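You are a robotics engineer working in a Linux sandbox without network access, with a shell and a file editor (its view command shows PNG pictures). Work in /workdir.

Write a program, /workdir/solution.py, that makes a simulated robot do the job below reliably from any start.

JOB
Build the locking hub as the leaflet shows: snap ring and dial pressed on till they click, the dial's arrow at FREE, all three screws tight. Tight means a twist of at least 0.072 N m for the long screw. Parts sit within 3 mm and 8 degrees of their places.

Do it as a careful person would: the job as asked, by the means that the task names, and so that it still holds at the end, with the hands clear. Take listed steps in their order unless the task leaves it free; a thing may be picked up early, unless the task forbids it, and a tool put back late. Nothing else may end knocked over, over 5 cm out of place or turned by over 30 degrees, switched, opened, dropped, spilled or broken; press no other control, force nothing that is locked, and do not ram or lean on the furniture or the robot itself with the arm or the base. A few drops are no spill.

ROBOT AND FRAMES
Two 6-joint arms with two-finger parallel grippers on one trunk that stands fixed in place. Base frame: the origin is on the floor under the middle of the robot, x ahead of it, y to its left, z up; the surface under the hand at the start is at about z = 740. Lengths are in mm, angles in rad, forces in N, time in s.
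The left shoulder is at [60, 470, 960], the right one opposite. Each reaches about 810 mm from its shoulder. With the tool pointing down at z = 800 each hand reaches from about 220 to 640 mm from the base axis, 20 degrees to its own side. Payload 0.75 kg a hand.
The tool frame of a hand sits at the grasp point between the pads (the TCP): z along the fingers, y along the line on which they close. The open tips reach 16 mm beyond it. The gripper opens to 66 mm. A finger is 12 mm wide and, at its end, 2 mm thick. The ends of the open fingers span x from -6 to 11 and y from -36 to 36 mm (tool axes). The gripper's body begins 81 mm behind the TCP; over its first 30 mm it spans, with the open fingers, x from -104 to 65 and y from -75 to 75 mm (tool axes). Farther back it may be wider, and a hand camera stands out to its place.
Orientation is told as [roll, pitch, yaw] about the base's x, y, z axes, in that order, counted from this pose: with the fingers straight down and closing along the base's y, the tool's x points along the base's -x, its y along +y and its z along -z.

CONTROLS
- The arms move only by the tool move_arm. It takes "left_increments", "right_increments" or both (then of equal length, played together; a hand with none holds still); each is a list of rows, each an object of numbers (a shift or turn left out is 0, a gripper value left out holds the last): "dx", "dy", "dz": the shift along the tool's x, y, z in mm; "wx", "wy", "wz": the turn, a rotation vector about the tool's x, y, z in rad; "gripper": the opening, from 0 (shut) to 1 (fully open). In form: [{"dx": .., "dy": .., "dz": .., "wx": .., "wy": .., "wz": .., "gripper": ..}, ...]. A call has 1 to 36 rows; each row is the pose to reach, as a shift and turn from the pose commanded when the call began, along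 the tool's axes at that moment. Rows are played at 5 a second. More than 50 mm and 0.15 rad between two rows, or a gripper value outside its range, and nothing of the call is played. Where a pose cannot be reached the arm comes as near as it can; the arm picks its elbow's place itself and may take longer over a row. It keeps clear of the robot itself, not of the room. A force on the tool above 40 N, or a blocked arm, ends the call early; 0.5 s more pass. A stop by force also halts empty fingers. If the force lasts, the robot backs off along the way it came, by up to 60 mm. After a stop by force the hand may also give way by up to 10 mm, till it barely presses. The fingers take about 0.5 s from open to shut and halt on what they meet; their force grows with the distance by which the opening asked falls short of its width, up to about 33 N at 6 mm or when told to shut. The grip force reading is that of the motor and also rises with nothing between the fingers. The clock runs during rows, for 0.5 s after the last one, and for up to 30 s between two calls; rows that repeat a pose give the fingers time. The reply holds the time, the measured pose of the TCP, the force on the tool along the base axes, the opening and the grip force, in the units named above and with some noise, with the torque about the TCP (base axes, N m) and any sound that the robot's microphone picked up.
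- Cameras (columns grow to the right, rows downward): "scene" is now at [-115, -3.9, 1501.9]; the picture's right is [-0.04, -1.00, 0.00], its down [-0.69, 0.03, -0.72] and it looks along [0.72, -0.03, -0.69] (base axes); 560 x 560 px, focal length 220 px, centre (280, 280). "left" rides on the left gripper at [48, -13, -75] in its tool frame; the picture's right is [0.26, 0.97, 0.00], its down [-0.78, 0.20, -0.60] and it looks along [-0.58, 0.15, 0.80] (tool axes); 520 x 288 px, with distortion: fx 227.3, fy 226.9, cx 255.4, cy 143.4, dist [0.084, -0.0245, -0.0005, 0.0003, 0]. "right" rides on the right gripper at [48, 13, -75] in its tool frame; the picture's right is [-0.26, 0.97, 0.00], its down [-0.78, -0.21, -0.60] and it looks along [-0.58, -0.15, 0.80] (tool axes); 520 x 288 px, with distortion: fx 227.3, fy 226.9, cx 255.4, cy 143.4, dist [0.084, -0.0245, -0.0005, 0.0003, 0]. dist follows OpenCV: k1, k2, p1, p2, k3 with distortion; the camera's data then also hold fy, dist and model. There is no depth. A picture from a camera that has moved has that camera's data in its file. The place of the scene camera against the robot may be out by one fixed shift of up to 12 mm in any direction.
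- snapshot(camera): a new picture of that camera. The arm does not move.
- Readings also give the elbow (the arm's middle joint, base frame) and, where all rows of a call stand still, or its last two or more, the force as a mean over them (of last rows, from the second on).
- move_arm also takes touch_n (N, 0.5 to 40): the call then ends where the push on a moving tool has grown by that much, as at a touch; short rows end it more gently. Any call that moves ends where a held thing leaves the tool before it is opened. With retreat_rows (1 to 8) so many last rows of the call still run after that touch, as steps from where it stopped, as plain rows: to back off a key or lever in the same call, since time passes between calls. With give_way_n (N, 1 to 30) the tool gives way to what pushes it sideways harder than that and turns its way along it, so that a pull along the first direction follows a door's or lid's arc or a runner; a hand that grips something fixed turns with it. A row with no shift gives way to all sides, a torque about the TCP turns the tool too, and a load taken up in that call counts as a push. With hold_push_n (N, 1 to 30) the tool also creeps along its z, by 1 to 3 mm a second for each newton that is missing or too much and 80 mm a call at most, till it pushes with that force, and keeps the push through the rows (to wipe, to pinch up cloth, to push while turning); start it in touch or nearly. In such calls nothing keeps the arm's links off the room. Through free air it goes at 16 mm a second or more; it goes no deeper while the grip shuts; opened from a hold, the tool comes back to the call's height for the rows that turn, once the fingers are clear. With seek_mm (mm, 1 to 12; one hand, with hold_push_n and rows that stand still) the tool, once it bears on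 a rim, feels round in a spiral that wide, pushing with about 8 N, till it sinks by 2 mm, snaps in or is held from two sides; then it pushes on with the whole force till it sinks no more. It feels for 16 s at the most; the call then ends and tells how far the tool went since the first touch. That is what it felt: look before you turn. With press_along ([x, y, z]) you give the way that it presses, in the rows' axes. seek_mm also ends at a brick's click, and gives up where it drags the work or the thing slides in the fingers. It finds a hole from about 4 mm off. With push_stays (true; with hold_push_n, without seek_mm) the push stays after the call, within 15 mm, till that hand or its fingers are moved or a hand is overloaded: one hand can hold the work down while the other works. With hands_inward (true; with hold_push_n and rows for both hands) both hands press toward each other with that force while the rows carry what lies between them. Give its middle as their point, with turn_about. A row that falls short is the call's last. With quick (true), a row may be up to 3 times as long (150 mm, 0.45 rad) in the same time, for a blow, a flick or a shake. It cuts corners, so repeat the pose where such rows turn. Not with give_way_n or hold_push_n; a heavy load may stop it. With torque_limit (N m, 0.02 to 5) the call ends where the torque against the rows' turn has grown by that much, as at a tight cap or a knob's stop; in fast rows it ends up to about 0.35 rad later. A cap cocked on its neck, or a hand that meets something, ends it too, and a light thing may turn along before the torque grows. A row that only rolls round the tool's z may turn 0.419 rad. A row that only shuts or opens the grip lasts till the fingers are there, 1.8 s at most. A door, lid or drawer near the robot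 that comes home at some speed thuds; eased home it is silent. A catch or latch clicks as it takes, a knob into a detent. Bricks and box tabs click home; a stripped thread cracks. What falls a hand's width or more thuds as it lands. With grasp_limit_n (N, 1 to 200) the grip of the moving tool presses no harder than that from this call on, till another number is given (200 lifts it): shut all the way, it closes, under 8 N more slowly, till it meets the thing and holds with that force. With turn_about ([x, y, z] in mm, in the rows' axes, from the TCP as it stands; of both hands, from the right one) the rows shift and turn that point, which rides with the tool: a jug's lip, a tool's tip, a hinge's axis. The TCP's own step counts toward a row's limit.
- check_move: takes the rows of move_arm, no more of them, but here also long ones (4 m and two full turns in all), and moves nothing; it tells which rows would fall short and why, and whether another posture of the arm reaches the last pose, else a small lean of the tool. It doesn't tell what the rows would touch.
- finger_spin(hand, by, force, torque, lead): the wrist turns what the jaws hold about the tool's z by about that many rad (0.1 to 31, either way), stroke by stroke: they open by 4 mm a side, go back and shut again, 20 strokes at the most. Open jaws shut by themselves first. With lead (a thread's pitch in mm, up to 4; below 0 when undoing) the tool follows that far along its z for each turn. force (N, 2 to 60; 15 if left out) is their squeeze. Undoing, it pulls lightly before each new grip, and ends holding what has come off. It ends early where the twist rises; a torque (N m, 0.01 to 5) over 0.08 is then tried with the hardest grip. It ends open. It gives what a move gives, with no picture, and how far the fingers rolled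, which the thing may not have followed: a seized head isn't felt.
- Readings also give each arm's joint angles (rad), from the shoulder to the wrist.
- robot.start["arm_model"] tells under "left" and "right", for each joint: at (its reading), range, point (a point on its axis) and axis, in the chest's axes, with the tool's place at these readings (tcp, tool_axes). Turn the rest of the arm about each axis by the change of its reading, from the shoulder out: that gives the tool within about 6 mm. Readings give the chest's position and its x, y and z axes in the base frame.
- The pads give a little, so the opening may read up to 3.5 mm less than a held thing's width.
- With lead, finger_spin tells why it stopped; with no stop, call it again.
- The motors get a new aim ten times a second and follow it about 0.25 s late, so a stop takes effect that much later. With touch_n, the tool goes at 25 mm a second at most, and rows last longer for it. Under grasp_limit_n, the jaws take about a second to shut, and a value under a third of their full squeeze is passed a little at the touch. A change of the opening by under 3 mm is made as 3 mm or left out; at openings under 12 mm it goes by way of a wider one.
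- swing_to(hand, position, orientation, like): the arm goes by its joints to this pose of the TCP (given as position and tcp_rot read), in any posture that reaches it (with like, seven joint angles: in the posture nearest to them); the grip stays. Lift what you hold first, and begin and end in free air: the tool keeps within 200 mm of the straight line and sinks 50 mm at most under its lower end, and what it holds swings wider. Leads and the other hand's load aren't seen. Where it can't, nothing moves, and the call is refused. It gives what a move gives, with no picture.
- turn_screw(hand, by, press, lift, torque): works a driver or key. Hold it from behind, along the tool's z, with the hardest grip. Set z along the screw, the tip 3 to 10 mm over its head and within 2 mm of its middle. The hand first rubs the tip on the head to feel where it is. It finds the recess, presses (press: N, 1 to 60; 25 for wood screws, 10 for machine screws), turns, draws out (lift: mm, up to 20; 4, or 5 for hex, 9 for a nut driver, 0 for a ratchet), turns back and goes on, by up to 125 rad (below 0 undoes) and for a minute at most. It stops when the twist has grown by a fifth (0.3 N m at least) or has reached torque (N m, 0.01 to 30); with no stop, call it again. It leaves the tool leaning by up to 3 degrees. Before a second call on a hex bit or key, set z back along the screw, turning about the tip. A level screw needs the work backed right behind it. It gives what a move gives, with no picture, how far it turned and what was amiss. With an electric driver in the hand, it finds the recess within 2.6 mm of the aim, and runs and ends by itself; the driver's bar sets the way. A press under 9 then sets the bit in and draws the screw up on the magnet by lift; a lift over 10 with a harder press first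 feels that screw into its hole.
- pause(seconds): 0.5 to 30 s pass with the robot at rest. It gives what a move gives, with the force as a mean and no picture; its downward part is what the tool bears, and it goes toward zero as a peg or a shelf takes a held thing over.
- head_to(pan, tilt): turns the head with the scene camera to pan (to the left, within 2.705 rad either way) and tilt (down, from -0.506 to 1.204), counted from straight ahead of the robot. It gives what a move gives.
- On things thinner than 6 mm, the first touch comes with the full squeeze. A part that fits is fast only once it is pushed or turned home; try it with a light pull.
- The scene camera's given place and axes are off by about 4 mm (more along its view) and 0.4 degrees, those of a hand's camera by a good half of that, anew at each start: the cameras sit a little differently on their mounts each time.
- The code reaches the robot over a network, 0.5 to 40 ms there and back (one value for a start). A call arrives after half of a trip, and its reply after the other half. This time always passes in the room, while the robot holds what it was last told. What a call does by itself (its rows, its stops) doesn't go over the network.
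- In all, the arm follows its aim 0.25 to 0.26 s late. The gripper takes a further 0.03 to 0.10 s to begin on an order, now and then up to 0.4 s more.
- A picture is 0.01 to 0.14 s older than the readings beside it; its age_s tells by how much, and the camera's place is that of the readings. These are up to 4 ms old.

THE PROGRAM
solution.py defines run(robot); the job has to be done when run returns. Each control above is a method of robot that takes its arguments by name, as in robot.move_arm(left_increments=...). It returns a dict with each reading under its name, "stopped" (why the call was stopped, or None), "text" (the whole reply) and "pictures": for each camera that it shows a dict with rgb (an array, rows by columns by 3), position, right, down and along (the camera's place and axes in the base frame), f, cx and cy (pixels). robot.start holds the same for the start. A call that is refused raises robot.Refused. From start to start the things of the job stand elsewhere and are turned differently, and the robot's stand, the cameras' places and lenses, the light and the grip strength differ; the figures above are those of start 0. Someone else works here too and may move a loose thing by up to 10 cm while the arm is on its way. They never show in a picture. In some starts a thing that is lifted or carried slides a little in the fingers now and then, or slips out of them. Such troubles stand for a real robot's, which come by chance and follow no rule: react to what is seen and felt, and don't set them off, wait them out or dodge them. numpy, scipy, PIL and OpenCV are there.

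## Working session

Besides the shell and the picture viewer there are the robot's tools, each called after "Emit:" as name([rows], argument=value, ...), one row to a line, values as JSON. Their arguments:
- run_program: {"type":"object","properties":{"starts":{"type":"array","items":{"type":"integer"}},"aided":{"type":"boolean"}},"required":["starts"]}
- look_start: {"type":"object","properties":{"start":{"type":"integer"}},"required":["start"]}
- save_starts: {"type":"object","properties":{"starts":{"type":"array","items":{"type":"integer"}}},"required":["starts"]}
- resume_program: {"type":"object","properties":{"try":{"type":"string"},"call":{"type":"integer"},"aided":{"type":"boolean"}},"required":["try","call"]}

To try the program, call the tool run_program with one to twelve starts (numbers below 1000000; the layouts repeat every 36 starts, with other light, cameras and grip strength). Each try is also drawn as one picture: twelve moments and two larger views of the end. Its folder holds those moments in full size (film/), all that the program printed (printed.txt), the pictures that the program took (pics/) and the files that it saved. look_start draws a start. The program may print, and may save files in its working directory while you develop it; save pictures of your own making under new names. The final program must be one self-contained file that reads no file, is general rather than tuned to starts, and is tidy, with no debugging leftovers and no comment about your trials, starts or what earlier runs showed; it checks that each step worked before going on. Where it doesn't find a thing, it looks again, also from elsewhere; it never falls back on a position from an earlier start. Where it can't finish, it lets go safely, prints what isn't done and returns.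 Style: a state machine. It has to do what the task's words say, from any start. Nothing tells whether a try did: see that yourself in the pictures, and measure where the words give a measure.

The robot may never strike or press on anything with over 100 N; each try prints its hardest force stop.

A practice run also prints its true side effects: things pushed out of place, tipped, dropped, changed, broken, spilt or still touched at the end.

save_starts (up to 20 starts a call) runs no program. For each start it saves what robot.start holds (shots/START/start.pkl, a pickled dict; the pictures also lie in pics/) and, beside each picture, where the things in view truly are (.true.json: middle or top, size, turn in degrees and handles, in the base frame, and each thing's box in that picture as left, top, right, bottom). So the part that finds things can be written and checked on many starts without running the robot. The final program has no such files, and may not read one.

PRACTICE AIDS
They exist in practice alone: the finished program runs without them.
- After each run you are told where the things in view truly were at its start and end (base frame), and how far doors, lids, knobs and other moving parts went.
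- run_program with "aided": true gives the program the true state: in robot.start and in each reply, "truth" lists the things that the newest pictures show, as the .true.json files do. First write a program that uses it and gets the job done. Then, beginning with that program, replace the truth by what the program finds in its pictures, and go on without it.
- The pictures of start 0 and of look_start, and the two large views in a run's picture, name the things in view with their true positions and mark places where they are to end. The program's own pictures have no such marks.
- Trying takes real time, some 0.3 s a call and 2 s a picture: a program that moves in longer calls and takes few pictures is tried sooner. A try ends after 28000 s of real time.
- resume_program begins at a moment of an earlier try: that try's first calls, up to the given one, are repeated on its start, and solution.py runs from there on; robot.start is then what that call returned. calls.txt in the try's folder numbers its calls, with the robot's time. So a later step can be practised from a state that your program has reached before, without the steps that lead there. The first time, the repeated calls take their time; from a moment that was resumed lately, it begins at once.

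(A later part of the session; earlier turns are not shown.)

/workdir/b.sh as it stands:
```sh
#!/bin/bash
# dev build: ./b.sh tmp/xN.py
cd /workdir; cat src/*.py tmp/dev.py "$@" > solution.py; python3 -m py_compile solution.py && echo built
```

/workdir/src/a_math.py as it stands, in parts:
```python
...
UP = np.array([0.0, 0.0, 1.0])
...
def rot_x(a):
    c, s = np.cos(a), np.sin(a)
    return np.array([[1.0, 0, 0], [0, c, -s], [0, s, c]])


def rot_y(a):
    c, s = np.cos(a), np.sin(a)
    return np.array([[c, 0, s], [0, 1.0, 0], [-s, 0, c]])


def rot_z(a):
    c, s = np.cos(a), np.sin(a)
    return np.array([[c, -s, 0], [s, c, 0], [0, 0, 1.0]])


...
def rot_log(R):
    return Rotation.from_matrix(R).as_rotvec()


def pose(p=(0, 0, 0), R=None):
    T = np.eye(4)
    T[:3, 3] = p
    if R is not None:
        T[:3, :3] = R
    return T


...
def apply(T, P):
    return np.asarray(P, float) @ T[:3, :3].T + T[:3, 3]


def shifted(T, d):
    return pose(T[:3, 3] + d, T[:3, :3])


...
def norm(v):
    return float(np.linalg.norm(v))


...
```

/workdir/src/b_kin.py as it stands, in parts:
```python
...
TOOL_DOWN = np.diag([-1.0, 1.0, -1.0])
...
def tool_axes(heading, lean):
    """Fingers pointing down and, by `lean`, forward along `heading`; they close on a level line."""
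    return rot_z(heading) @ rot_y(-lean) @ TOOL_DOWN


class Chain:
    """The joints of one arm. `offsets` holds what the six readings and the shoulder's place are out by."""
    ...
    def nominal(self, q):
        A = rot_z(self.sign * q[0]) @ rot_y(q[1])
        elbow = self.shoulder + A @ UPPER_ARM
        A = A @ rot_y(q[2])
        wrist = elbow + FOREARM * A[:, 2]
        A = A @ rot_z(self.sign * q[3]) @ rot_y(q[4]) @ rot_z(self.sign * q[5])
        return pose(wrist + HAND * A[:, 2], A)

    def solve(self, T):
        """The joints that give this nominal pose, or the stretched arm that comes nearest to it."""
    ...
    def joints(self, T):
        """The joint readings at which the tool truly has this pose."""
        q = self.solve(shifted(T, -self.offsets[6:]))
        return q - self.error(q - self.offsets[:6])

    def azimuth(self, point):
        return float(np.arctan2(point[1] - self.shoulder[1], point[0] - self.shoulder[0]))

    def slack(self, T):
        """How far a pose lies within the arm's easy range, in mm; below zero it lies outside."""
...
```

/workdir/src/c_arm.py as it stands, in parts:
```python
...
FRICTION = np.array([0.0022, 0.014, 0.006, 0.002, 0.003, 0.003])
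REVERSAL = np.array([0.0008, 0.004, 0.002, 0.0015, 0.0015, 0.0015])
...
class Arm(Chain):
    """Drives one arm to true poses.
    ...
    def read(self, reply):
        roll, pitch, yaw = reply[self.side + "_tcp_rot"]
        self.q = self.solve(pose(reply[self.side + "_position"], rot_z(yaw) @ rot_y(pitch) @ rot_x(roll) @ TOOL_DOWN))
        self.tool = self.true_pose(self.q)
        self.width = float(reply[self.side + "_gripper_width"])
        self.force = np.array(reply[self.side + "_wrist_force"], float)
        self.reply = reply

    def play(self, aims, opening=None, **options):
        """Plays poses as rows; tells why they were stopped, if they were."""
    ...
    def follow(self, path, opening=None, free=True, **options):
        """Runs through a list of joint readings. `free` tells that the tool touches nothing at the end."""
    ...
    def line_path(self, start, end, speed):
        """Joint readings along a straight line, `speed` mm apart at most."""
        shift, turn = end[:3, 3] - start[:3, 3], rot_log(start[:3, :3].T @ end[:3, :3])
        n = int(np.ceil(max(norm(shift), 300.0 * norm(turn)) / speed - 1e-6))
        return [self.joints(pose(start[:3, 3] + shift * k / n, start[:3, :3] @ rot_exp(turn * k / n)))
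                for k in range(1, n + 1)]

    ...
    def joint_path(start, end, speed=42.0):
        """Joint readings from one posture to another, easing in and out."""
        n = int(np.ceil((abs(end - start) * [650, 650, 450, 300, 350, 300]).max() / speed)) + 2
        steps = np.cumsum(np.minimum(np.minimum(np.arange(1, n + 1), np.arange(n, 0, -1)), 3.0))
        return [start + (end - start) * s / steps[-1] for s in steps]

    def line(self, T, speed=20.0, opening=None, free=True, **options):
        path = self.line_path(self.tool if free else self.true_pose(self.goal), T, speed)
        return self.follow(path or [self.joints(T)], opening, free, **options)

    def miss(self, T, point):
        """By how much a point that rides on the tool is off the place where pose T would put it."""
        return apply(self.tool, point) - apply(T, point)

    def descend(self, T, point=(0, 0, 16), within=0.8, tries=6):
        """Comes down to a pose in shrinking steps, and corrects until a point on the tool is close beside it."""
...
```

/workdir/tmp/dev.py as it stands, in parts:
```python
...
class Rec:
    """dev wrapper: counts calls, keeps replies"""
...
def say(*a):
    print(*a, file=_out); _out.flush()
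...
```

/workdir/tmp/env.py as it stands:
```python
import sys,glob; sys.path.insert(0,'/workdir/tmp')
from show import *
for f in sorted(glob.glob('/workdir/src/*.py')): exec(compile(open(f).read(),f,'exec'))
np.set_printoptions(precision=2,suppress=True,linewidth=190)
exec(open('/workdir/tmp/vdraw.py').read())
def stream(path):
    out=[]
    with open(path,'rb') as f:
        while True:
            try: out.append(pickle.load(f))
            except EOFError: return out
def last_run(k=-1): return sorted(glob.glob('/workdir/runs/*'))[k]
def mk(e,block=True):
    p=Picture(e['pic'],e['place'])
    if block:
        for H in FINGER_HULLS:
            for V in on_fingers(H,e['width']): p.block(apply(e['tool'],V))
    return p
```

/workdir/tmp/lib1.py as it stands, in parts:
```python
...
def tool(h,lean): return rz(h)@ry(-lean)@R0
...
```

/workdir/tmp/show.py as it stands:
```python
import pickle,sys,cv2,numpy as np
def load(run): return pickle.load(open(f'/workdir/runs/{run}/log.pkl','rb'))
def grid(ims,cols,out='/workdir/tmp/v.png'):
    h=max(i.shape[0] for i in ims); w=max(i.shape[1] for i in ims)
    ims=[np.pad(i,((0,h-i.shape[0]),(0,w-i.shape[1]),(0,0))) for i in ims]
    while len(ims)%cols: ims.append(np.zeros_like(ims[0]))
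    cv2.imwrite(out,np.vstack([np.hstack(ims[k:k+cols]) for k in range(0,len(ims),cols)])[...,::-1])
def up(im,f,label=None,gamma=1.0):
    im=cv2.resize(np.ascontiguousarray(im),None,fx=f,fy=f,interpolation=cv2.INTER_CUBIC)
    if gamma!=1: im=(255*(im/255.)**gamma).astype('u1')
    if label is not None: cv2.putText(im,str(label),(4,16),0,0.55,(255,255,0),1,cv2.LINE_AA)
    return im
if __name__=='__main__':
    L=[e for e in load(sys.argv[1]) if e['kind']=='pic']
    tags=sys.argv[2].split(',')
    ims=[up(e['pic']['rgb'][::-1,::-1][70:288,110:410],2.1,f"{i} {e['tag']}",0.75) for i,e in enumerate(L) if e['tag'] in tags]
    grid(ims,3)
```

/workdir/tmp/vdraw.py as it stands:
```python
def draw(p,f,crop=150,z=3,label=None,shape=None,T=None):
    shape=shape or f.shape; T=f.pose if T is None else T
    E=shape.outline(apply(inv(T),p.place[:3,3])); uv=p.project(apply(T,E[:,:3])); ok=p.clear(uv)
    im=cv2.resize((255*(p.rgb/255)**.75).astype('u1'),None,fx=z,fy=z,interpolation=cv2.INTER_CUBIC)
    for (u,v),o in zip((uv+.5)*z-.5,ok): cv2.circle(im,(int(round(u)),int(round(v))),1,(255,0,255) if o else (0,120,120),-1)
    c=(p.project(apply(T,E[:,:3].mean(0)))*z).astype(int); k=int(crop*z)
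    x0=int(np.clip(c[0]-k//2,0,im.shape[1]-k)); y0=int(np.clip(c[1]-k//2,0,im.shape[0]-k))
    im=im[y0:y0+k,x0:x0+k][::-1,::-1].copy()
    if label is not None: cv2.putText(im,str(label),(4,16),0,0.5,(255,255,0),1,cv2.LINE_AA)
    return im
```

```bash
cd /workdir && cat $(ls -d runs/* | tail -1)/dbg.txt
```

```text
pick dowel pin pic 0 score 0.88 [ 0.61  9.66 -0.4   0.    0.    0.12] truth [([529.0, 403.0, 753.0], 177.0, 0, [740.0, 766.0])]
  miss [-0.89 -0.39 -1.25]
  width 6.5 force 28.1 moved [ 0.29  0.1  -0.05  0.    0.    0.  ]
  hand pic 1 score 0.58 seen 40 width 6.5 moved [-0.22  0.06 -1.07  0.09  0.   -0.08] sd [0.98 0.31 0.74 0.99 2.34 3.21] at [539.37 402.2  771.35] tilt 0.7 truth [([530.0, 403.0, 786.0], 174.0, 0, [773.0, 799.0])]
  hand pic 2 score 0.89 seen 37 width 6.5 moved [ 1.5   0.23  0.4   0.25 -1.55 -0.23] sd [1.12 0.22 1.   0.81 2.96 3.18] at [579.45  63.99 779.96] tilt 1.6 truth [([569.0, 66.0, 795.0], -140.0, 1, [782.0, 808.0])]
  base score 0.75 seen 124 [ 0.25  0.21 -0.18 -0.21  0.17 -0.03]
CHECKPOINT hover call 41
over (0, 0) [-0.33 -0.41  3.02]
  seek stopped in row 3 (left hand): it sank and bears again, or is held from two sides; the commanded pose is now the measured one [ 3.58 -2.33 -8.79] F [-3.1  1.6  2.8] t 13.400000000000006 the left tool went since the first touch: [-4.5, 3.9, -6.3] | stopped in row 3 (left hand): it sank and bears again, or is held from two sides; the commanded pose is now the measured one
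  hand pic 3 score 0.51 seen 39 width 6.5 moved [-0.16  0.   -0.67  0.07 -0.02 -0.05] sd [1.47 0.3  0.71 0.94 3.14 3.22] at [582.24  59.41 760.18] tilt 3.7 truth [([571.0, 62.0, 778.0], -143.0, 3, [764.0, 791.0])]
   up [ 2.57 -1.56 -9.02] [ 9.5 -7.2 -6.3]
   up [ 1.55 -1.3  -9.06] [11.8 -9.3 -9.5]
   up [ 0.68 -0.58  2.69] [ 6.4 -5.5 -3.7]
   up [-0.67  0.12  7.59] [ 3.6 -3.4 -4.2]
   up [-1.07  0.37 15.73] [ 3.2 -1.8 -4.4]
  hand pic 4 score 0.30 seen 40 width 6.5 moved [ 0.03 -0.31 -0.78 -0.31 -0.36  0.28] sd [1.78 0.31 0.88 0.97 3.4  3.22] at [580.55  61.48 784.07] tilt 1.1 truth [([573.0, 62.0, 801.0], -144.0, 13, [788.0, 815.0])]
over (2, 0) [ 1.97 -0.69  3.94]
  seek stopped in row 3 (left hand): it sank and bears again, or is held from two sides; the commanded pose is now the measured one [  5.6   -1.01 -10.95] F [-2.7  2.3  1. ] t 11.099999999999994 the left tool went since the first touch: [-3.0, 2.9, -6.9] | stopped in row 3 (left hand): it sank and bears again, or is held from two sides; the commanded pose is now the measured one
  hand pic 5 score 0.07 seen 40 width 6.5 moved [-0.13  0.1   0.01  0.11  0.11 -0.1 ] sd [1.96 0.41 1.5  0.96 3.39 3.23] at [584.31  60.81 758.69] tilt 2.5 truth [([579.0, 60.0, 781.0], -140.0, 48, [769.0, 793.0])]
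   up [  4.47   0.21 -10.68] [ 6.3 -3.7 -2.8]
   up [ 3.73  0.29 -6.58] [ 9.1 -8.2 -4.6]
   up [2.81 0.3  0.27] [ 7.6 -5.9 -4.4]
   up [1.54 1.02 5.96] [ 4.8 -3.4 -3.5]
   up [ 0.77  1.53 12.06] [ 2.7 -1.7 -4.1]
  hand pic 6 score 0.05 seen 39 width 6.5 moved [ 0.66  0.05  0.43  0.06 -0.64 -0.05] sd [1.52 0.47 1.25 0.99 3.17 3.23] at [581.3   61.46 790.15] tilt 1.1 truth [([576.0, 60.0, 811.0], -141.0, 45, [799.0, 824.0])]
over (0, 2) [-0.41  1.59  2.37]
  seek None [  0.66   3.83 -16.85] F [ 6.5 -4.1  9.8] t 18.19999999999999 the left tool went since the first touch: [-3.5, 2.6, -6.9]
  hand pic 7 score 0.11 seen 37 width 6.5 moved [ 0.42  0.05  0.77  0.05  0.03 -0.04] sd [1.84 0.54 0.83 1.07 3.42 3.25] at [579.73  65.29 753.59] tilt 2.4 truth [([574.0, 64.0, 778.0], -135.0, 70, [769.0, 787.0])]
   up [ -0.44   4.31 -16.2 ] [ 8.2 -4.7  6.4]
   up [ -5.71   6.79 -16.13] [ 7.1 -4.9  3.4]
   up [ -9.05   8.55 -16.24] [ 8.4 -5.9  0.5]
   up [-13.33   9.81 -15.81] [ 9.  -6.3 -3.1]
   up [-16.66   9.24 -11.24] [ 8.6 -6.3 -4.3]
   up [-18.12   9.99  -5.45] [ 3.9 -3.6 -3.9]
  hand pic 8 score 0.08 seen 35 width 6.5 moved [ 0.06 -0.01  0.08 -0.    0.01  0.  ] sd [1.84 0.58 0.82 1.11 3.44 3.26] at [579.73  59.87 785.94] tilt 0.6 truth [([575.0, 58.0, 810.0], -137.0, 68, [800.0, 819.0])]
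over (-2, 0) [-1.62 -0.22  2.2 ]
  seek None [  1.01  -3.2  -15.81] F [10.2 -9.4  8. ] t 18.599999999999994 the left tool went since the first touch: [-1.0, -0.6, -0.2]
  hand pic 9 score 0.21 seen 36 width 6.5 moved [ 0.02  0.03 -0.03  0.06  0.05 -0.05] sd [1.7  0.4  0.77 0.99 3.38 3.24] at [579.79  58.47 753.8 ] tilt 3.3 truth [([574.0, 57.0, 778.0], -137.0, 71, [769.0, 787.0])]
   up [ -2.    -1.4  -16.11] [ 7.7 -6.9  6.2]
   up [ -4.67   2.16 -16.05] [ 6.8 -6.7  3.5]
   up [ -7.25   6.46 -16.09] [ 7.3 -6.3  0.2]
   up [ -8.54  10.54 -16.28] [ 4.8 -4.5 -1.8]
   up [ -8.54  15.21 -12.94] [ 6.9 -6.2 -3.7]
   up [-8.96 15.55 -5.49] [ 6.5 -5.2 -4.5]
  hand pic 10 score 0.09 seen 36 width 6.5 moved [-0.   -0.03 -0.06 -0.03 -0.01  0.03] sd [1.81 0.53 0.8  1.08 3.43 3.26] at [578.72  59.07 785.99] tilt 0.8 truth [([574.0, 58.0, 810.0], -136.0, 69, [800.0, 819.0])]
over (0, -3) [ 1.17 -2.96  1.73]
  seek None [  7.27  -1.03 -15.89] F [3.8 1.  9.8] t 18.5 the left tool went since the first touch: [2.2, 3.0, -0.1]
  hand pic 11 score 0.12 seen 36 width 6.5 moved [ 0.09 -0.08 -0.02 -0.07 -0.04  0.06] sd [1.81 0.51 0.81 1.07 3.42 3.25] at [586.04  60.52 753.74] tilt 2.4 truth [([580.0, 59.0, 778.0], -135.0, 71, [769.0, 787.0])]
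   up [  2.56   0.04 -15.87] [10.5 -5.4  6.2]
   up [ -0.27   0.26 -16.13] [ 9.3 -5.1  2. ]
   up [ -5.79   0.09 -16.05] [ 8.5 -6.1 -0.9]
   up [-12.62  -1.92 -15.67] [ 8.3 -6.9 -4.2]
   up [-14.01  -1.56 -10.76] [ 6.9 -6.4 -4. ]
   up [-14.87  -0.81  -4.97] [ 4.7 -3.8 -4. ]
  hand pic 12 score 0.08 seen 36 width 6.5 moved [-0.   -0.01 -0.02 -0.    0.01  0.  ] sd [1.83 0.58 0.81 1.11 3.44 3.26] at [577.02  60.14 783.05] tilt 0.3 truth [([572.0, 58.0, 807.0], -137.0, 68, [798.0, 816.0])]
```

```bash
cd /workdir
cat > tmp/x7.py <<'E'
def run(robot):
    robot=Rec(robot); rng=np.random.default_rng(1); out=[]
    def jac(arm,q):
        T=arm.nominal(q); J=np.zeros((6,6))
        for j in range(6):
            d=np.zeros(6); d[j]=1e-5; S=arm.nominal(q+d); J[:3,j]=(S[:3,3]-T[:3,3])/1e-5/1000; J[3:,j]=rot_log(S[:3,:3]@T[:3,:3].T)/1e-5
        return J
    K=np.array([80,80,80,20,20,10.])
    for side,poses in (('left',(pose([400,440,790],tool_axes(0.6,0.1)),pose([640,440,790],tool_axes(0.7,0.45)))),('right',(pose([440,-470,790],tool_axes(-0.7,0.3)),))):
        arm=Arm(robot,side); q=arm.q.copy()
        def go(qs,tag):
            r=arm.play([arm.nominal(q) for q in qs],0); out.append((side,arm.command.copy(),dict(arm.reply),len(qs),tag)); return r
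        for T in poses:
            g=arm.joints(shifted(T,UP*130)); go(arm.joint_path(q,g),'travel'); q=g
            path=arm.line_path(arm.nominal(q),T,15); go(path,'down'); q=path[-1]
            z=790; last=arm.tool[2,3]
            while z>715:
                z-=6; q=arm.joints(shifted(T,UP*(z-790))); go([q]*2,'step')
                if arm.tool[2,3]-z>9: break
            q0=arm.q.copy(); J=jac(arm,q0); prev=q
            for k in range(22):
                fz=min(4+1.0*k,18); F=np.array([*(rng.uniform(-.35,.35,2)*fz),-fz,0,0,0])
                aim=q0+J.T@F/K+np.r_[0,0,0,0,0,rng.normal()*0.03]
                if arm.slack(arm.nominal(aim))<-8: continue
                if go([prev+(aim-prev)*s for s in (.3,.7,1)]+[aim]*5,'press'): break
                prev=aim
            go([prev+(q0-prev)*s for s in (.3,.7,1)],'relax')
            path=arm.line_path(arm.nominal(q0),shifted(T,UP*130),15); go(path,'up'); q=path[-1]
    _pk.dump(out,open('fr.pkl','wb'))
E
./b.sh tmp/x7.py
```

```text
built
```

Emit:
run_program(starts=[9], aided=true)

```text
start 9: the program ran to its end; ended at 100 s after 61 calls; force stops 5, the hardest at 50 N; side effects: none; picture: runs/017_start9/film.png
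truly, at the start (base frame, mm): dowel pin middle [529.0, 403.0, 753.0], turned 177.0 degrees; dowel pin middle [682.0, 215.0, 753.0], turned 69.0 degrees; bronze thrust washer middle [436.0, 285.0, 766.0], turned -92.0 degrees; drive gear middle [412.0, 28.0, 750.0], turned -52.0 degrees; return spring middle [472.0, 133.0, 753.0], turned 32.0 degrees; hub body middle [451.0, -184.0, 757.0], turned -75.0 degrees; clutch ring middle [405.0, -306.0, 747.0], turned 58.0 degrees; nylon cam middle [590.0, -383.0, 753.0], turned 74.0 degrees; hub cover middle [661.0, -126.0, 750.0], turned 86.0 degrees; snap ring middle [429.0, 216.0, 767.0], turned -92.0 degrees; long screw middle [597.0, 320.0, 784.0], turned -85.0 degrees; long screw middle [601.0, 280.0, 784.0], turned -85.0 degrees; long screw middle [604.0, 240.0, 784.0], turned -85.0 degrees; hub dial middle [519.0, -293.0, 752.0], turned -135.0 degrees; gear board middle [470.0, 274.0, 753.0], turned -92.0 degrees; long screw holder middle [601.0, 280.0, 766.0], turned -85.0 degrees
truly, at the end (base frame, mm): dowel pin middle [529.0, 403.0, 753.0], turned 177.0 degrees; dowel pin middle [682.0, 215.0, 753.0], turned 69.0 degrees; bronze thrust washer middle [436.0, 285.0, 766.0], turned -92.0 degrees; drive gear middle [412.0, 28.0, 750.0], turned -52.0 degrees; return spring middle [472.0, 133.0, 753.0], turned 32.0 degrees; hub body middle [451.0, -184.0, 757.0], turned -75.0 degrees; clutch ring middle [405.0, -306.0, 747.0], turned 58.0 degrees; nylon cam middle [590.0, -383.0, 753.0], turned 74.0 degrees; hub cover middle [661.0, -126.0, 750.0], turned 86.0 degrees; snap ring middle [429.0, 216.0, 767.0], turned -92.0 degrees; long screw middle [597.0, 320.0, 784.0], turned -85.0 degrees; long screw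 middle [601.0, 280.0, 784.0], turned -85.0 degrees; long screw middle [604.0, 240.0, 784.0], turned -85.0 degrees; hub dial middle [519.0, -293.0, 752.0], turned -135.0 degrees; long screw holder middle [601.0, 280.0, 766.0], turned -85.0 degrees; gear board middle [470.0, 274.0, 753.0], turned -92.0 degrees
  [10] stopped: stopped in row 2 (left hand): the force on the tool passed its limit at 50 N (the readings are from after the stop); the commanded pose is now the measured one
  [19] stopped: stopped in row 6 (left hand): the force on the tool passed its limit at 48 N (the readings are from after the stop); the commanded pose is now the measured one
  [38] stopped: stopped in row 5 (left hand): the force on the tool passed its limit at 40 N (the readings are from after the stop); the commanded pose is now the measured one
  [50] stopped: stopped in row 2 (right hand): the force on the tool passed its limit at 47 N (the readings are from after the stop); the commanded pose is now the measured one
  [59] stopped: stopped in row 4 (right hand): the force on the tool passed its limit at 44 N (the readings are from after the stop); the commanded pose is now the measured one
```

```bash
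cd /workdir && cat > tmp/f2.py <<'E'
exec(open('/workdir/tmp/env.py').read())
D=pickle.load(open(last_run()+'/fr.pkl','rb'))
def rq(c,r,side):
    roll,pitch,yaw=r[side+'_tcp_rot']; return c.solve(pose(r[side+'_position'],rot_z(yaw)@rot_y(pitch)@rot_x(roll)@TOOL_DOWN))
def jac(c,q):
    T=c.nominal(q); J=np.zeros((6,6))
    for j in range(6):
        d=np.zeros(6); d[j]=1e-5; S=c.nominal(q+d); J[:3,j]=(S[:3,3]-T[:3,3])/1e-5/1000; J[3:,j]=rot_log(S[:3,:3]@T[:3,:3].T)/1e-5
    return J
groups=[];cur=None
for side,cmd,r,n,tag in D:
    c=Chain(side); q=rq(c,r,side); aim=c.solve(cmd); F=r.get(side+'_mean force',r[side+'_wrist_force']); tau=jac(c,q).T@np.r_[F,r[side+'_ft_torque']]
    if tag=='travel': cur=[]; groups.append(cur)
    if tag=='press': cur.append((aim-q,tau))
    if tag in('press',) and len(groups)==2: print(tag,np.round((aim-q)*1e3),tau,np.array(F),r[side+'_position'],r['stopped'])
for g in groups:
    E=np.array([x[0] for x in g]); Tq=np.array([x[1] for x in g])
    for j in range(6):
        k,b=np.polyfit(E[:,j],Tq[:,j],1); print(j,'K %.1f zero at %.1f mrad, resid %.2f range %.0f..%.0f'%(-k,-b/k*1e3,np.std(Tq[:,j]-k*E[:,j]-b),E[:,j].min()*1e3,E[:,j].max()*1e3))
    print()
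E
python3 tmp/f2.py
```

```text
press [10. 28. 25.  6. -4. 18.] [ -0.77 -10.32  -3.88  -0.85   0.56   0.01] [-6.83  1.78 20.09] [641.8, 442.2, 759.9] None
press [-2. 36. 36.  9.  3. -2.] [ -0.07 -12.23  -6.72  -1.01  -0.98   0.19] [ 0.35  0.05 20.48] [641.6, 442.2, 760.2] None
press [-14.  38.  35.   5.  -7.  18.] [  1.01 -13.28  -6.43  -1.02  -0.34  -0.03] [-2.83 -1.56 23.94] [641.7, 442.2, 760.1] None
press [  0.  45.  39.  20. -12.   3.] [ -0.06 -15.98  -8.16  -1.55  -0.54   0.  ] [-1.2   0.13 28.16] [641.8, 442.3, 760.0] None
press [-15.  53.  39.   8.  -0.   1.] [  0.84 -16.83  -7.44  -1.15  -0.01   0.08] [-6.89 -1.12 31.15] [641.9, 442.1, 760.0] None
press [-17.  65.  55.  21.  16.   8.] [  0.88 -20.13 -11.85  -1.97  -2.2    0.02] [ 4.01 -1.41 32.69] [641.7, 442.2, 760.4] None
press [-14.  68.  52.  18.   4.  -1.] [  1.09 -21.79 -12.62  -1.91  -1.91   0.12] [ 4.36 -2.33 36.23] [641.8, 442.3, 760.1] None
press [ 0.  0.  0.  0. -0.  0.] [  0.72 -21.66 -10.24  -1.81  -0.31  -0.01] [-5.58 -0.9  39.3 ] [641.6, 441.4, 760.1] stopped in row 5 (left hand): the force on the tool passed its limit at 40 N (the readings are from after the stop); the commanded pose is now the measured one
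0 K 78.8 zero at 6.2 mrad, resid 0.16 range -2..19
1 K 142.6 zero at -36.9 mrad, resid 2.60 range -0..51
2 K 269.2 zero at -4.1 mrad, resid 0.74 range -0..33
3 K 54.3 zero at -2.5 mrad, resid 0.22 range -5..3
4 K 137.4 zero at -1.7 mrad, resid 0.67 range -8..18
5 K 5.6 zero at 15.2 mrad, resid 0.07 range -18..14

0 K 60.3 zero at 0.9 mrad, resid 0.30 range -17..10
1 K 39.0 zero at -382.3 mrad, resid 4.03 range 0..68
2 K 55.5 zero at -116.4 mrad, resid 2.62 range 0..55
3 K 29.8 zero at -36.4 mrad, resid 0.37 range 0..21
4 K 81.1 zero at -8.8 mrad, resid 0.62 range -12..16
5 K 6.0 zero at 13.6 mrad, resid 0.05 range -2..18

0 K 48.1 zero at 0.9 mrad, resid 0.15 range -5..13
1 K 243.6 zero at -5.1 mrad, resid 0.67 range 0..50
2 K 274.8 zero at 3.3 mrad, resid 0.50 range 0..42
3 K 42.6 zero at -13.7 mrad, resid 0.31 range -12..13
4 K 118.8 zero at 0.1 mrad, resid 0.26 range -9..19
5 K 4.5 zero at 2.2 mrad, resid 0.04 range -4..24
```

```bash
cd /workdir && sed -i "s/if tag=='press': cur.append/if tag in ('press','step') and not r['stopped']: cur.append/; s/if tag in('press',) and len(groups)==2: print/if len(groups)>=2: print/" tmp/f2.py && python3 tmp/f2.py
```

```text
travel [ 4. -5.  0. -9. -6.  9.] [-0.66  0.44  2.12  0.16  1.56  0.03] [-8.5  1.6 -0.3] [639.0, 441.8, 916.7] None
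down [  5.  -3.  13. -11. -10.  13.] [ 0.09 -0.95 -0.79 -0.04 -0.16  0.05] [ 1.4 -0.4  1.5] [641.9, 441.9, 791.5] None
step [  5.  -5.  15. -10. -11.  12.] [-0.17 -1.2  -0.71 -0.11  0.02  0.04] [0.6 0.1 2.2] [641.9, 442.0, 784.8] None
step [  5.  -4.  14. -10. -11.  13.] [ 0.47 -1.68 -0.89  0.01 -0.03  0.06] [ 0.  -1.   3.1] [642.0, 442.3, 779.5] None
step [  5.  -3.  13. -10. -13.  13.] [-0.52 -1.25 -0.66 -0.16  0.12  0.04] [0.4 0.7 2.4] [641.5, 442.3, 773.4] None
step [  4.  -6.  13.  -8. -12.   9.] [-0.42 -1.47 -0.4  -0.15  0.37  0.02] [-1.2  0.6  3.3] [641.3, 442.3, 766.1] None
step [  4.  -3.  11.  -8. -12.   9.] [-0.21 -0.43  0.02  0.05  0.28  0.06] [-0.7  0.2  1.3] [641.0, 442.1, 760.7] None
step [  3.   8.   9. -10. -17.  16.] [-0.37 -3.3   0.34 -0.02  1.51  0.04] [-8.3  0.8  9.1] [641.5, 441.8, 760.2] None
step [  1.  18.   8.  -7. -25.  19.] [-0.47 -8.25  0.06 -0.23  2.93 -0.01] [-18.1   1.5  21.2] [642.0, 441.5, 759.7] None
press [10. 28. 25.  6. -4. 18.] [ -0.77 -10.32  -3.88  -0.85   0.56   0.01] [-6.83  1.78 20.09] [641.8, 442.2, 759.9] None
press [-2. 36. 36.  9.  3. -2.] [ -0.07 -12.23  -6.72  -1.01  -0.98   0.19] [ 0.35  0.05 20.48] [641.6, 442.2, 760.2] None
press [-14.  38.  35.   5.  -7.  18.] [  1.01 -13.28  -6.43  -1.02  -0.34  -0.03] [-2.83 -1.56 23.94] [641.7, 442.2, 760.1] None
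press [  0.  45.  39.  20. -12.   3.] [ -0.06 -15.98  -8.16  -1.55  -0.54   0.  ] [-1.2   0.13 28.16] [641.8, 442.3, 760.0] None
press [-15.  53.  39.   8.  -0.   1.] [  0.84 -16.83  -7.44  -1.15  -0.01   0.08] [-6.89 -1.12 31.15] [641.9, 442.1, 760.0] None
press [-17.  65.  55.  21.  16.   8.] [  0.88 -20.13 -11.85  -1.97  -2.2    0.02] [ 4.01 -1.41 32.69] [641.7, 442.2, 760.4] None
press [-14.  68.  52.  18.   4.  -1.] [  1.09 -21.79 -12.62  -1.91  -1.91   0.12] [ 4.36 -2.33 36.23] [641.8, 442.3, 760.1] None
press [ 0.  0.  0.  0. -0.  0.] [  0.72 -21.66 -10.24  -1.81  -0.31  -0.01] [-5.58 -0.9  39.3 ] [641.6, 441.4, 760.1] stopped in row 5 (left hand): the force on the tool passed its limit at 40 N (the readings are from after the stop); the commanded pose is now the measured one
relax [ 0.  2. -1. -4. -2.  5.] [ 0.21 -3.08 -1.85 -0.36 -0.24 -0.08] [ 1.2 -0.4  5.2] [641.3, 441.6, 759.9] None
up [  2. -13. -19.  -3.  16.   1.] [ 0.27  2.18  1.    0.26 -0.22 -0.01] [ 1.  -0.4 -4.2] [638.0, 440.6, 906.5] None
travel [  4. -11.  -8. -21.  10.  10.] [ 0.72 -0.04 -2.19  0.13 -1.24  0.03] [ 7.   2.1 -0.3] [438.3, -468.3, 913.0] None
down [  1.   1.   2. -21.  12.  10.] [-0.19 -1.06 -0.91 -0.1  -0.06  0.03] [ 1.1 -0.3  2.7] [442.4, -467.5, 790.6] None
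step [  1.   4.   1. -19.   9.   9.] [-0.16 -1.44 -1.41 -0.18 -0.21 -0.  ] [ 2.  -0.3  3.3] [442.0, -467.9, 785.5] None
step [  0.   5.   1. -20.   9.   8.] [-0.06 -1.31 -1.02 -0.09 -0.07  0.02] [1.1 0.  3.4] [442.0, -467.5, 779.8] None
step [  1.   5.   1. -23.   9.  15.] [-0.26 -1.08 -1.   -0.1  -0.05  0.04] [ 1.5 -0.4  2.6] [442.0, -467.7, 773.7] None
step [  1.   4.   2. -23.   9.  14.] [ 0.04 -1.18 -1.05 -0.02 -0.14  0.07] [1.4 0.4 2.8] [442.2, -467.6, 767.5] None
step [  0.   7.  -0. -23.   8.  13.] [-0.04 -1.31 -1.21 -0.09 -0.19  0.03] [1.7 0.1 2.9] [441.7, -467.5, 762.1] None
step [ -1.   6.  -1. -22.   9.  10.] [-0.23 -2.41 -0.86 -0.07  0.23  0.04] [-0.8 -0.4  7.3] [441.4, -467.3, 755.9] None
step [ -4.  22.  -3. -25.  -5.  16.] [ 0.36 -7.03  0.91  0.14  1.79 -0.01] [-12.8   1.   26.4] [441.7, -467.4, 755.4] None
step [ 0.  0.  0. -0. -0.  0.] [-0.18 -0.45  0.05  0.03  0.27  0.05] [-0.6 -0.2  1.9] [441.4, -467.9, 756.1] stopped in row 2 (right hand): the force on the tool passed its limit at 47 N (the readings are from after the stop); the commanded pose is now the measured one
press [ 7. 20. 15. -2.  7.  6.] [-0.44 -5.67 -3.85 -0.52 -0.55 -0.04] [ 2.69 -1.32 13.3 ] [441.7, -468.1, 755.7] None
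press [ 9. 25. 21.  2.  6. 12.] [-0.46 -7.23 -4.75 -0.57 -0.59  0.  ] [ 3.14 -1.21 17.43] [441.5, -468.3, 755.6] None
press [  2.  23.   8. -12.  -5.  16.] [-0.31 -6.05 -0.98 -0.23  0.82 -0.05] [-6.03 -0.94 19.46] [441.9, -467.8, 755.7] None
press [ 5. 37. 33.  5. 17. -4.] [ -0.25 -10.51  -8.73  -0.87  -1.87   0.09] [ 9.51 -0.52 22.1 ] [441.7, -467.9, 755.6] None
press [-5. 31. 13. -5. -3. 10.] [ 0.23 -7.73 -2.38 -0.29  0.33 -0.06] [-4.69  0.36 22.97] [441.8, -467.9, 755.5] None
press [13. 37. 19. -1. -9. 11.] [ -0.46 -11.5   -3.8   -0.55   0.95  -0.05] [-5.42 -1.02 34.52] [442.2, -467.9, 755.3] None
press [-0. 50. 42. 13. 19.  4.] [  0.16 -13.14 -11.08  -1.32  -2.45  -0.1 ] [12.31  0.04 27.36] [441.2, -468.6, 755.3] None
press [ 6. 49. 36. -2.  3. 24.] [ -0.16 -13.46  -8.27  -1.02  -0.86  -0.08] [ 4.28 -0.47 33.71] [441.7, -468.4, 755.2] None
press [ 0.  0.  0. -0. -0.  0.] [ 0.31 -1.91  0.28  0.13  0.28  0.02] [-3.8  0.7  7. ] [442.1, -467.6, 755.8] stopped in row 4 (right hand): the force on the tool passed its limit at 44 N (the readings are from after the stop); the commanded pose is now the measured one
relax [-1. -2.  1.  4. -0. -2.] [-0.16 -2.27 -0.92 -0.05  0.08  0.05] [-0.6 -0.3  6.5] [441.7, -467.8, 755.8] None
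up [  4. -14. -13.  -3.   9.   1.] [-0.03  1.47  1.07  0.08 -0.08 -0.04] [ 0.2 -0.3 -4.4] [436.7, -471.5, 911.0] None
0 K 42.6 zero at 0.6 mrad, resid 0.28 range -3..19
1 K 292.2 zero at 0.9 mrad, resid 0.61 range 2..51
2 K 338.7 zero at 4.8 mrad, resid 1.71 range 1..33
3 K 22.4 zero at -7.4 mrad, resid 0.16 range -13..3
4 K 101.9 zero at -7.8 mrad, resid 0.38 range -22..18
5 K 5.2 zero at 16.5 mrad, resid 0.06 range -18..14

0 K 62.1 zero at -0.5 mrad, resid 0.28 range -17..10
1 K 282.0 zero at -8.4 mrad, resid 0.62 range -6..68
2 K 277.3 zero at 10.8 mrad, resid 0.46 range 8..55
3 K 59.4 zero at -10.4 mrad, resid 0.13 range -10..21
4 K 108.8 zero at -7.4 mrad, resid 0.61 range -25..16
5 K 5.9 zero at 17.2 mrad, resid 0.04 range -2..19

0 K 43.3 zero at -0.8 mrad, resid 0.13 range -5..13
1 K 275.0 zero at -0.4 mrad, resid 0.54 range 4..50
2 K 229.7 zero at -1.8 mrad, resid 0.77 range -3..42
3 K 30.5 zero at -23.0 mrad, resid 0.16 range -25..13
4 K 107.6 zero at 3.8 mrad, resid 0.56 range -9..19
5 K 2.7 zero at 8.3 mrad, resid 0.05 range -4..24
```

```bash
cd /workdir
cat > tmp/x8.py <<'E'
def jacobian(arm,q,point):
    T=arm.nominal(q); J=np.zeros((6,6))
    for j in range(6):
        S=arm.nominal(q+1e-5*np.eye(6)[j]); J[:,j]=np.r_[apply(S,point)-apply(T,point),rot_log(S[:3,:3]@T[:3,:3].T)]/1e-5
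    return J
def run(robot):
    robot=Rec(robot); rng=np.random.default_rng(2); out=[]
    tip=np.array([12.,0,30])
    for side in ('left','right'):
        arm=Arm(robot,side); s=arm.sign
        for k in range(14):
            while True:
                p=np.array([rng.uniform(420,590),rng.uniform(-330,-100)*s if k%2 else -s*rng.uniform(-20,110),rng.uniform(880,900)])
                T=pose(p,tool_axes(arm.azimuth(p)+rng.uniform(-.7,.7),rng.uniform(0.1,0.65)))
                if 5<arm.slack(T)<45 and arm.slack(shifted(T,UP*40))>0: break
            for mode in ('old','mono','inc'):
                arm.follow(arm.joint_path(arm.q,arm.joints(shifted(T,UP*40+np.r_[rng.normal(size=2)*8,0]))) if mode=='old' else arm.line_path(arm.tool,shifted(T,UP*40+np.r_[rng.normal(size=2)*3,0]),15))
                errs=[]
                if mode=='old':
                    arm.descend(shifted(T,UP*4),tip,0.5); errs.append(arm.miss(shifted(T,UP*4),tip))
                    arm.line(T,5.0); errs.append(arm.miss(T,tip))
                elif mode=='mono':
                    for h in (29,23,17,11,5,0):
                        arm.line(shifted(T,UP*h),6.5); errs.append(arm.miss(shifted(T,UP*h),tip))
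                else:
                    for h in (29,23):
                        arm.line(shifted(T,UP*h),6.5); errs.append(arm.miss(shifted(T,UP*h),tip))
                    for h in (17,11,5,0):
                        G=shifted(T,UP*h); J=jacobian(arm,arm.q,tip)
                        e=np.r_[-arm.miss(G,tip),rot_log(G[:3,:3]@arm.tool[:3,:3].T)]
                        W=np.array([1/.2,1/.2,1/.8,1/.006,1/.006,1/.006]); C=np.array([1/.02,1/.05,1/.002,1/.002,1/.05,1/.002])
                        dq=np.linalg.lstsq(np.vstack([J*W[:,None],np.diag(C)]),np.r_[e*W,np.zeros(6)],rcond=None)[0]
                        way=np.where(abs(dq)>REVERSAL*[.6,1,1,1,1,1],np.sign(dq),arm.way)
                        aim=arm.solve(arm.command)+dq+FRICTION*(way-arm.way); arm.way=way
                        arm.play([arm.nominal(aim)]); errs.append(arm.miss(G,tip))
                az=arm.azimuth(p)
                out.append((side,mode,np.array(errs)@rot_z(az),norm(rot_log(T[:3,:3]@arm.tool[:3,:3].T))))
        arm.follow(arm.joint_path(arm.q,arm.joints(pose([300,-400*s,980],tool_axes(.2*s,0)))))
    for mode in ('old','mono','inc'):
        E=np.array([o[2] for o in out if o[1]==mode]); say(mode,'rot',np.mean([o[3] for o in out if o[1]==mode])); say(np.sqrt((E**2).mean(0))); say('mean',E[:,-1].mean(0),'last',np.sort(np.hypot(E[:,-1,0],E[:,-1,1])))
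E
./b.sh tmp/x8.py
```

```text
built
```

Emit:
run_program(starts=[9], aided=true)

```text
start 9: the program ran to its end; ended at 590 s after 634 calls; force stops 0; side effects: none; picture: runs/018_start9/film.png
truly, at the start (base frame, mm): dowel pin middle [529.0, 403.0, 753.0], turned 177.0 degrees; dowel pin middle [682.0, 215.0, 753.0], turned 69.0 degrees; bronze thrust washer middle [436.0, 285.0, 766.0], turned -92.0 degrees; drive gear middle [412.0, 28.0, 750.0], turned -52.0 degrees; return spring middle [472.0, 133.0, 753.0], turned 32.0 degrees; hub body middle [451.0, -184.0, 757.0], turned -75.0 degrees; clutch ring middle [405.0, -306.0, 747.0], turned 58.0 degrees; nylon cam middle [590.0, -383.0, 753.0], turned 74.0 degrees; hub cover middle [661.0, -126.0, 750.0], turned 86.0 degrees; snap ring middle [429.0, 216.0, 767.0], turned -92.0 degrees; long screw middle [597.0, 320.0, 784.0], turned -85.0 degrees; long screw middle [601.0, 280.0, 784.0], turned -85.0 degrees; long screw middle [604.0, 240.0, 784.0], turned -85.0 degrees; hub dial middle [519.0, -293.0, 752.0], turned -135.0 degrees; gear board middle [470.0, 274.0, 753.0], turned -92.0 degrees; long screw holder middle [601.0, 280.0, 766.0], turned -85.0 degrees
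truly, at the end (base frame, mm): dowel pin middle [529.0, 403.0, 753.0], turned 177.0 degrees; dowel pin middle [682.0, 215.0, 753.0], turned 69.0 degrees; bronze thrust washer middle [436.0, 285.0, 766.0], turned -92.0 degrees; drive gear middle [412.0, 28.0, 750.0], turned -52.0 degrees; return spring middle [472.0, 133.0, 753.0], turned 32.0 degrees; hub body middle [451.0, -184.0, 757.0], turned -75.0 degrees; clutch ring middle [405.0, -306.0, 747.0], turned 58.0 degrees; nylon cam middle [590.0, -383.0, 753.0], turned 74.0 degrees; hub cover middle [661.0, -126.0, 750.0], turned 86.0 degrees; snap ring middle [429.0, 216.0, 767.0], turned -92.0 degrees; long screw middle [597.0, 320.0, 784.0], turned -85.0 degrees; long screw middle [601.0, 280.0, 784.0], turned -85.0 degrees; long screw middle [604.0, 240.0, 784.0], turned -85.0 degrees; hub dial middle [519.0, -293.0, 752.0], turned -135.0 degrees; gear board middle [470.0, 274.0, 753.0], turned -92.0 degrees; long screw holder middle [601.0, 280.0, 766.0], turned -85.0 degrees
```

```bash
cd /workdir && cat $(ls -d runs/* | tail -1)/dbg.txt
```

```text
old rot 0.005060199132679083
[[0.72 0.67 1.68]
 [0.79 0.59 1.84]]
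mean [ 0.3  -0.18  0.86] last [0.23 0.25 0.25 0.27 0.32 0.32 0.33 0.42 0.44 0.46 0.47 0.47 0.58 0.62 0.81 0.92 0.99 1.03 1.04 1.07 1.17 1.19 1.24 1.47 1.54 1.67 1.79 1.99]
mono rot 0.004420128365268352
[[0.83 1.02 2.32]
 [0.84 0.63 2.24]
 [0.6  0.65 1.3 ]
 [0.61 0.58 0.8 ]
 [0.65 0.68 1.37]
 [0.63 0.83 1.09]]
mean [ 0.18 -0.05 -0.01] last [0.18 0.24 0.24 0.26 0.27 0.27 0.43 0.49 0.57 0.58 0.59 0.64 0.79 0.82 0.82 0.87 1.03 1.05 1.24 1.34 1.37 1.43 1.48 1.53 1.66 1.66 1.7  1.8 ]
inc rot 0.018983140711550696
[[1.   0.9  2.21]
 [0.83 0.64 1.7 ]
 [0.86 0.68 1.84]
 [1.06 0.7  1.97]
 [1.17 0.53 1.8 ]
 [1.25 0.63 2.25]]
mean [0.57 0.06 0.88] last [0.08 0.49 0.54 0.55 0.62 0.64 0.69 0.69 0.76 0.8  0.88 0.93 0.97 0.99 1.19 1.22 1.27 1.32 1.34 1.35 1.42 1.57 1.79 1.86 2.42 2.45 2.54 2.9 ]
```

```bash
cd /workdir && cat > tmp/f3.py <<'E'
exec(open('/workdir/tmp/env.py').read())
M=stream(last_run()+'/moves.pkl')
n=0
for i in range(1,len(M)):
    m,p=M[i],M[i-1]; c=Chain(m['side'])
    if m['side']!=p['side']: continue
    aim=m['goal']+FRICTION*m['way']
    # true increment of the command in joint space
    prev_belief=c.solve(p['cmd']); d_aim=aim-prev_belief
    az=np.arctan2(*(c.nominal(m['q'])[:2,3]-c.shoulder[:2])[::-1])
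    if 20<i<75 and m['call']==p['call']+1: print(i,m['n'],'daim',np.round(d_aim*1e3),'dq',np.round((m['q']-p['q'])*1e3),'way',m['way'].astype(int),'err',m['err']@rot_z(az))
E
python3 tmp/f3.py
```

```text
21 3 daim [ 14.   2.  75.  -9. -75.   1.] dq [ 12.  -2.  70. -11. -69.   8.] way [ 1  1  1 -1 -1  1] err [-0.77 -1.32 -0.26]
22 1 daim [ -1.   7.  17.  -1. -25. -12.] dq [  1.   9.  11.  -7. -19.  -3.] way [ 1  1  1 -1 -1 -1] err [-0.09 -0.71  0.14]
23 2 daim [ -6.   2.  13.   7. -17.  -5.] dq [  1.   2.  14.  -1. -20.  -1.] way [-1  1  1  1 -1 -1] err [ 0.39 -0.56  0.34]
24 1 daim [-1. -0.  2.  3. -0. -4.] dq [ -1.  -1.   3.  12.  -2. -15.] way [-1  1  1  1 -1 -1] err [ 0.41 -1.8   0.44]
25 1 daim [-1. -0.  1. -7.  7. 10.] dq [-0.  3.  3. -6.  2.  3.] way [-1  1  1 -1  1  1] err [-0.81 -0.66 -2.25]
26 1 daim [ -1.  -1. -15.   0.   1.   3.] dq [-2. -1. -2. -1. -4. 10.] way [-1  1 -1 -1  1  1] err [ 0.36  0.92 -0.96]
27 1 daim [ 5. -1. -0.  1.  2. -9.] dq [  0.   2. -14.  -1.  14.  -2.] way [ 1  1 -1 -1  1 -1] err [0.72 0.9  2.04]
28 1 daim [  1.  -2.  20.   5. -13.  -2.] dq [  0.  -2.  21.   1. -18.  -2.] way [ 1  1  1  1 -1 -1] err [-0.66  0.69 -3.06]
29 1 daim [ 1.  2.  2.  1. -5. -2.] dq [-0.  1.  4.  5. -3. -6.] way [ 1  1  1  1 -1 -1] err [-0.92 -0.26 -0.76]
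30 3 daim [   4.  -35. -135.  -13.  132.   31.] dq [   5.   -9. -123.  -14.  125.   27.] way [ 1 -1 -1 -1  1  1] err [0.02 0.44 1.04]
31 2 daim [ -8.  -9.  67.   8. -51. -17.] dq [ -0.  -9.  56.   3. -46.  -8.] way [-1 -1  1  1 -1 -1] err [ 0.09 -1.63  0.34]
32 2 daim [ -2.  31.  15.   2. -17.  -5.] dq [ -1.   0.  18.   1. -20.  -5.] way [-1  1  1  1 -1 -1] err [ 0.06 -1.19  1.04]
33 2 daim [ -2.   5.  12.   2. -15.  -4.] dq [-2.  6.  5.  2. -7. -4.] way [-1  1  1  1 -1 -1] err [ 0.14 -0.11  2.44]
34 2 daim [ -0.   5.  17.   2. -21.  -3.] dq [ -0.   3.  22.   2. -24.  -4.] way [-1  1  1  1 -1 -1] err [-0.32  0.09  0.44]
35 1 daim [ -0.   6.  11.   1. -15.  -2.] dq [  0.   8.   7.   0. -15.  -0.] way [-1  1  1  1 -1 -1] err [ 0.53  0.22 -0.16]
36 1 daim [ -0.   3.  11.   2. -13.  -2.] dq [ -0.   3.  10.   1. -13.  -4.] way [-1  1  1  1 -1 -1] err [0.3  0.2  0.34]
37 3 daim [-12. -53. -99.  -6. 119.  11.] dq [-12. -20. -90.   3. 116.   7.] way [-1 -1 -1 -1  1  1] err [ 0.07 -0.67 -1.96]
38 2 daim [ 16.   5.  36.  -4. -38.   8.] dq [ 10.  -5.  28.  -3. -33.   9.] way [ 1 -1  1 -1 -1  1] err [-0.27  0.82  3.83]
39 2 daim [  1.  35.  17.  -1. -21. -10.] dq [  0.   8.  20.  -3. -24.  -9.] way [ 1  1  1 -1 -1 -1] err [-0.35  1.57 -0.66]
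41 3 daim [ 14. -49. 120.  16. -89. -15.] dq [ 10. -19. 111.  18. -91. -20.] way [ 1 -1  1  1 -1 -1] err [-0.29  1.72 -3.72]
42 1 daim [  1.   2.  18.   6. -22.  -6.] dq [  0.  -3.  17.   5. -19.  -7.] way [ 1 -1  1  1 -1 -1] err [-0.02  1.57  2.77]
43 2 daim [  1.  33.  14.   5. -18.  -5.] dq [  1.   2.  16.   7. -21.  -1.] way [ 1  1  1  1 -1 -1] err [0.47 0.36 2.27]
44 1 daim [ 0.  2.  0. -0.  6. -2.] dq [ 0.  4.  4.  5.  2. -4.] way [ 1  1  1  1  1 -1] err [-1.   -0.84 -2.22]
45 1 daim [ -0.  -0. -17.  -7.   2.   1.] dq [ 0.  1. -7. -3.  2. -2.] way [ 1  1 -1 -1  1 -1] err [-0.09 -0.49 -0.62]
46 1 daim [-0. -1.  0. -1. -6.  7.] dq [  2.   1.  -5. -10.  -2.   7.] way [ 1  1 -1 -1 -1  1] err [ 0.9  -0.35  0.07]
47 1 daim [-6. -2. 16.  8. -0. -9.] dq [-0. -0. 10.  8. -6. -7.] way [-1  1  1  1 -1 -1] err [ 0.05 -1.2  -2.72]
48 1 daim [ -1.  -2. -15.  -1.  11.   7.] dq [ -1.   1. -16.  -0.  18.   3.] way [-1  1 -1  1  1  1] err [ 0.05 -0.9   0.98]
49 2 daim [ -0.   1.  26.   2. -22. -11.] dq [ -1.  -2.  21.   2. -24.  -6.] way [-1  1  1  1 -1 -1] err [0.12 0.14 0.48]
50 3 daim [  -2.  -47. -108.  -27.  117.   48.] dq [  -3.  -13. -103.  -26.  117.   47.] way [-1 -1 -1 -1  1  1] err [-0.01  0.85 -1.74]
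51 2 daim [  7.   0.  45.  10. -40. -17.] dq [ -1.  -8.  47.  11. -44. -15.] way [ 1 -1  1  1 -1 -1] err [-0.51  1.81  0.46]
52 2 daim [  2.  34.   9.   2. -13.  -5.] dq [ 2. 10.  3.  2. -7. -8.] way [ 1  1  1  1 -1 -1] err [-0.37  0.67 -1.03]
53 1 daim [  1.   2.  14.   2. -17.  -5.] dq [ 1.  3.  0. -1. -4. -2.] way [ 1  1  1  1 -1 -1] err [0.12 0.6  3.07]
54 2 daim [  1.   3.  22.   5. -26.  -8.] dq [  3.  -0.  33.   4. -38.  -4.] way [ 1  1  1  1 -1 -1] err [ 0.33 -0.34 -0.13]
55 1 daim [ -5.   5.  11.   5. -13.  -8.] dq [ -0.   0.  12.   9. -12. -15.] way [-1  1  1  1 -1 -1] err [ 0.05 -1.05  2.47]
56 2 daim [ -1.   7.   8.   2. -12.  -4.] dq [ -0.   5.  13.   4. -17.  -7.] way [-1  1  1  1 -1 -1] err [-0.02 -0.99  0.87]
57 3 daim [ -3. -60. -84. -26. 107.  45.] dq [ -3. -29. -69. -25.  99.  44.] way [-1 -1 -1 -1  1  1] err [-0.37 -0.3  -2.54]
58 2 daim [  7.  45.  -2.   6. -22. -11.] dq [  3.  10.   1.  -2. -27.  -0.] way [ 1  1 -1  1 -1 -1] err [1.45 0.66 3.75]
59 2 daim [ -5.   7.  27.   7. -12. -11.] dq [ -0.  17.  -0.  11.   3. -18.] way [-1  1  1  1 -1 -1] err [ 0.33 -1.16 -1.33]
61 3 daim [  9.  43.  55.  35. -67. -42.] dq [ -1.  17.  51.  51. -60. -58.] way [ 1  1  1  1 -1 -1] err [0.07 0.62 0.4 ]
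62 1 daim [  3.  14.  11.   1. -26.  -9.] dq [  3.  16.  12.  -3. -28.  -5.] way [ 1  1  1 -1 -1 -1] err [-0.32  1.31 -1.1 ]
63 1 daim [  2.   8.   4.  13. -12.  -8.] dq [ 5.  7. -0. -8. -5.  9.] way [ 1  1  1  1 -1 -1] err [-0.16 -0.21  0.3 ]
64 1 daim [ -5.   7.   6.  18. -14. -19.] dq [ -1.   2.  15.  33. -27. -30.] way [-1  1  1  1 -1 -1] err [-0.09 -0.54  1.11]
65 3 daim [  7. -95. -52. -85. 106.  99.] dq [  0. -65. -37. -79.  97.  93.] way [ 1 -1 -1 -1  1  1] err [-0.39  0.54 -1.24]
66 2 daim [ -7.  50.   2.  20. -26. -29.] dq [ -0.  21.  -0.  13. -15. -21.] way [-1  1 -1  1 -1 -1] err [-0.24 -0.89  0.47]
67 2 daim [ -1.  10.  19.  11. -16. -14.] dq [ -5.  13.   3.  24. -11. -30.] way [-1  1  1  1 -1 -1] err [ 0.52  0.21 -0.11]
68 1 daim [  6.   8.   9.   1. -18.   1.] dq [  1.  10.   6.  -8. -15.   9.] way [ 1  1  1 -1 -1  1] err [ 0.29  1.44 -0.51]
69 1 daim [  2.   8.   9.  19. -18. -22.] dq [  4.   4.  15.   8. -26.  -7.] way [ 1  1  1  1 -1 -1] err [-0.28  0.19  0.49]
70 1 daim [ -5.  12.   4.  18. -12. -21.] dq [ -1.  10.   8.  21. -15. -26.] way [-1  1  1  1 -1 -1] err [-0.53  0.03  0.1 ]
71 1 daim [ -1.  10.   2.  12.  -9. -13.] dq [ 1.  9.  1.  8. -9. -9.] way [-1  1  1  1 -1 -1] err [ 0.16 -0.17  0.81]
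72 3 daim [  1. -99. -46. -77. 103.  91.] dq [  1. -70. -32. -65.  96.  79.] way [-1 -1 -1 -1  1  1] err [-0.06 -1.19 -0.04]
73 2 daim [ -3.  53.   0.  19. -28. -26.] dq [ -3.  28.  -5.  15. -13. -24.] way [-1  1 -1  1 -1 -1] err [-0.14 -1.06 -0.92]
74 1 daim [ -0.   7.  21.   9. -19. -10.] dq [ -0.   5.   8.   8. -22.  -8.] way [-1  1  1  1 -1 -1] err [ 0.76 -0.23  1.38]
```

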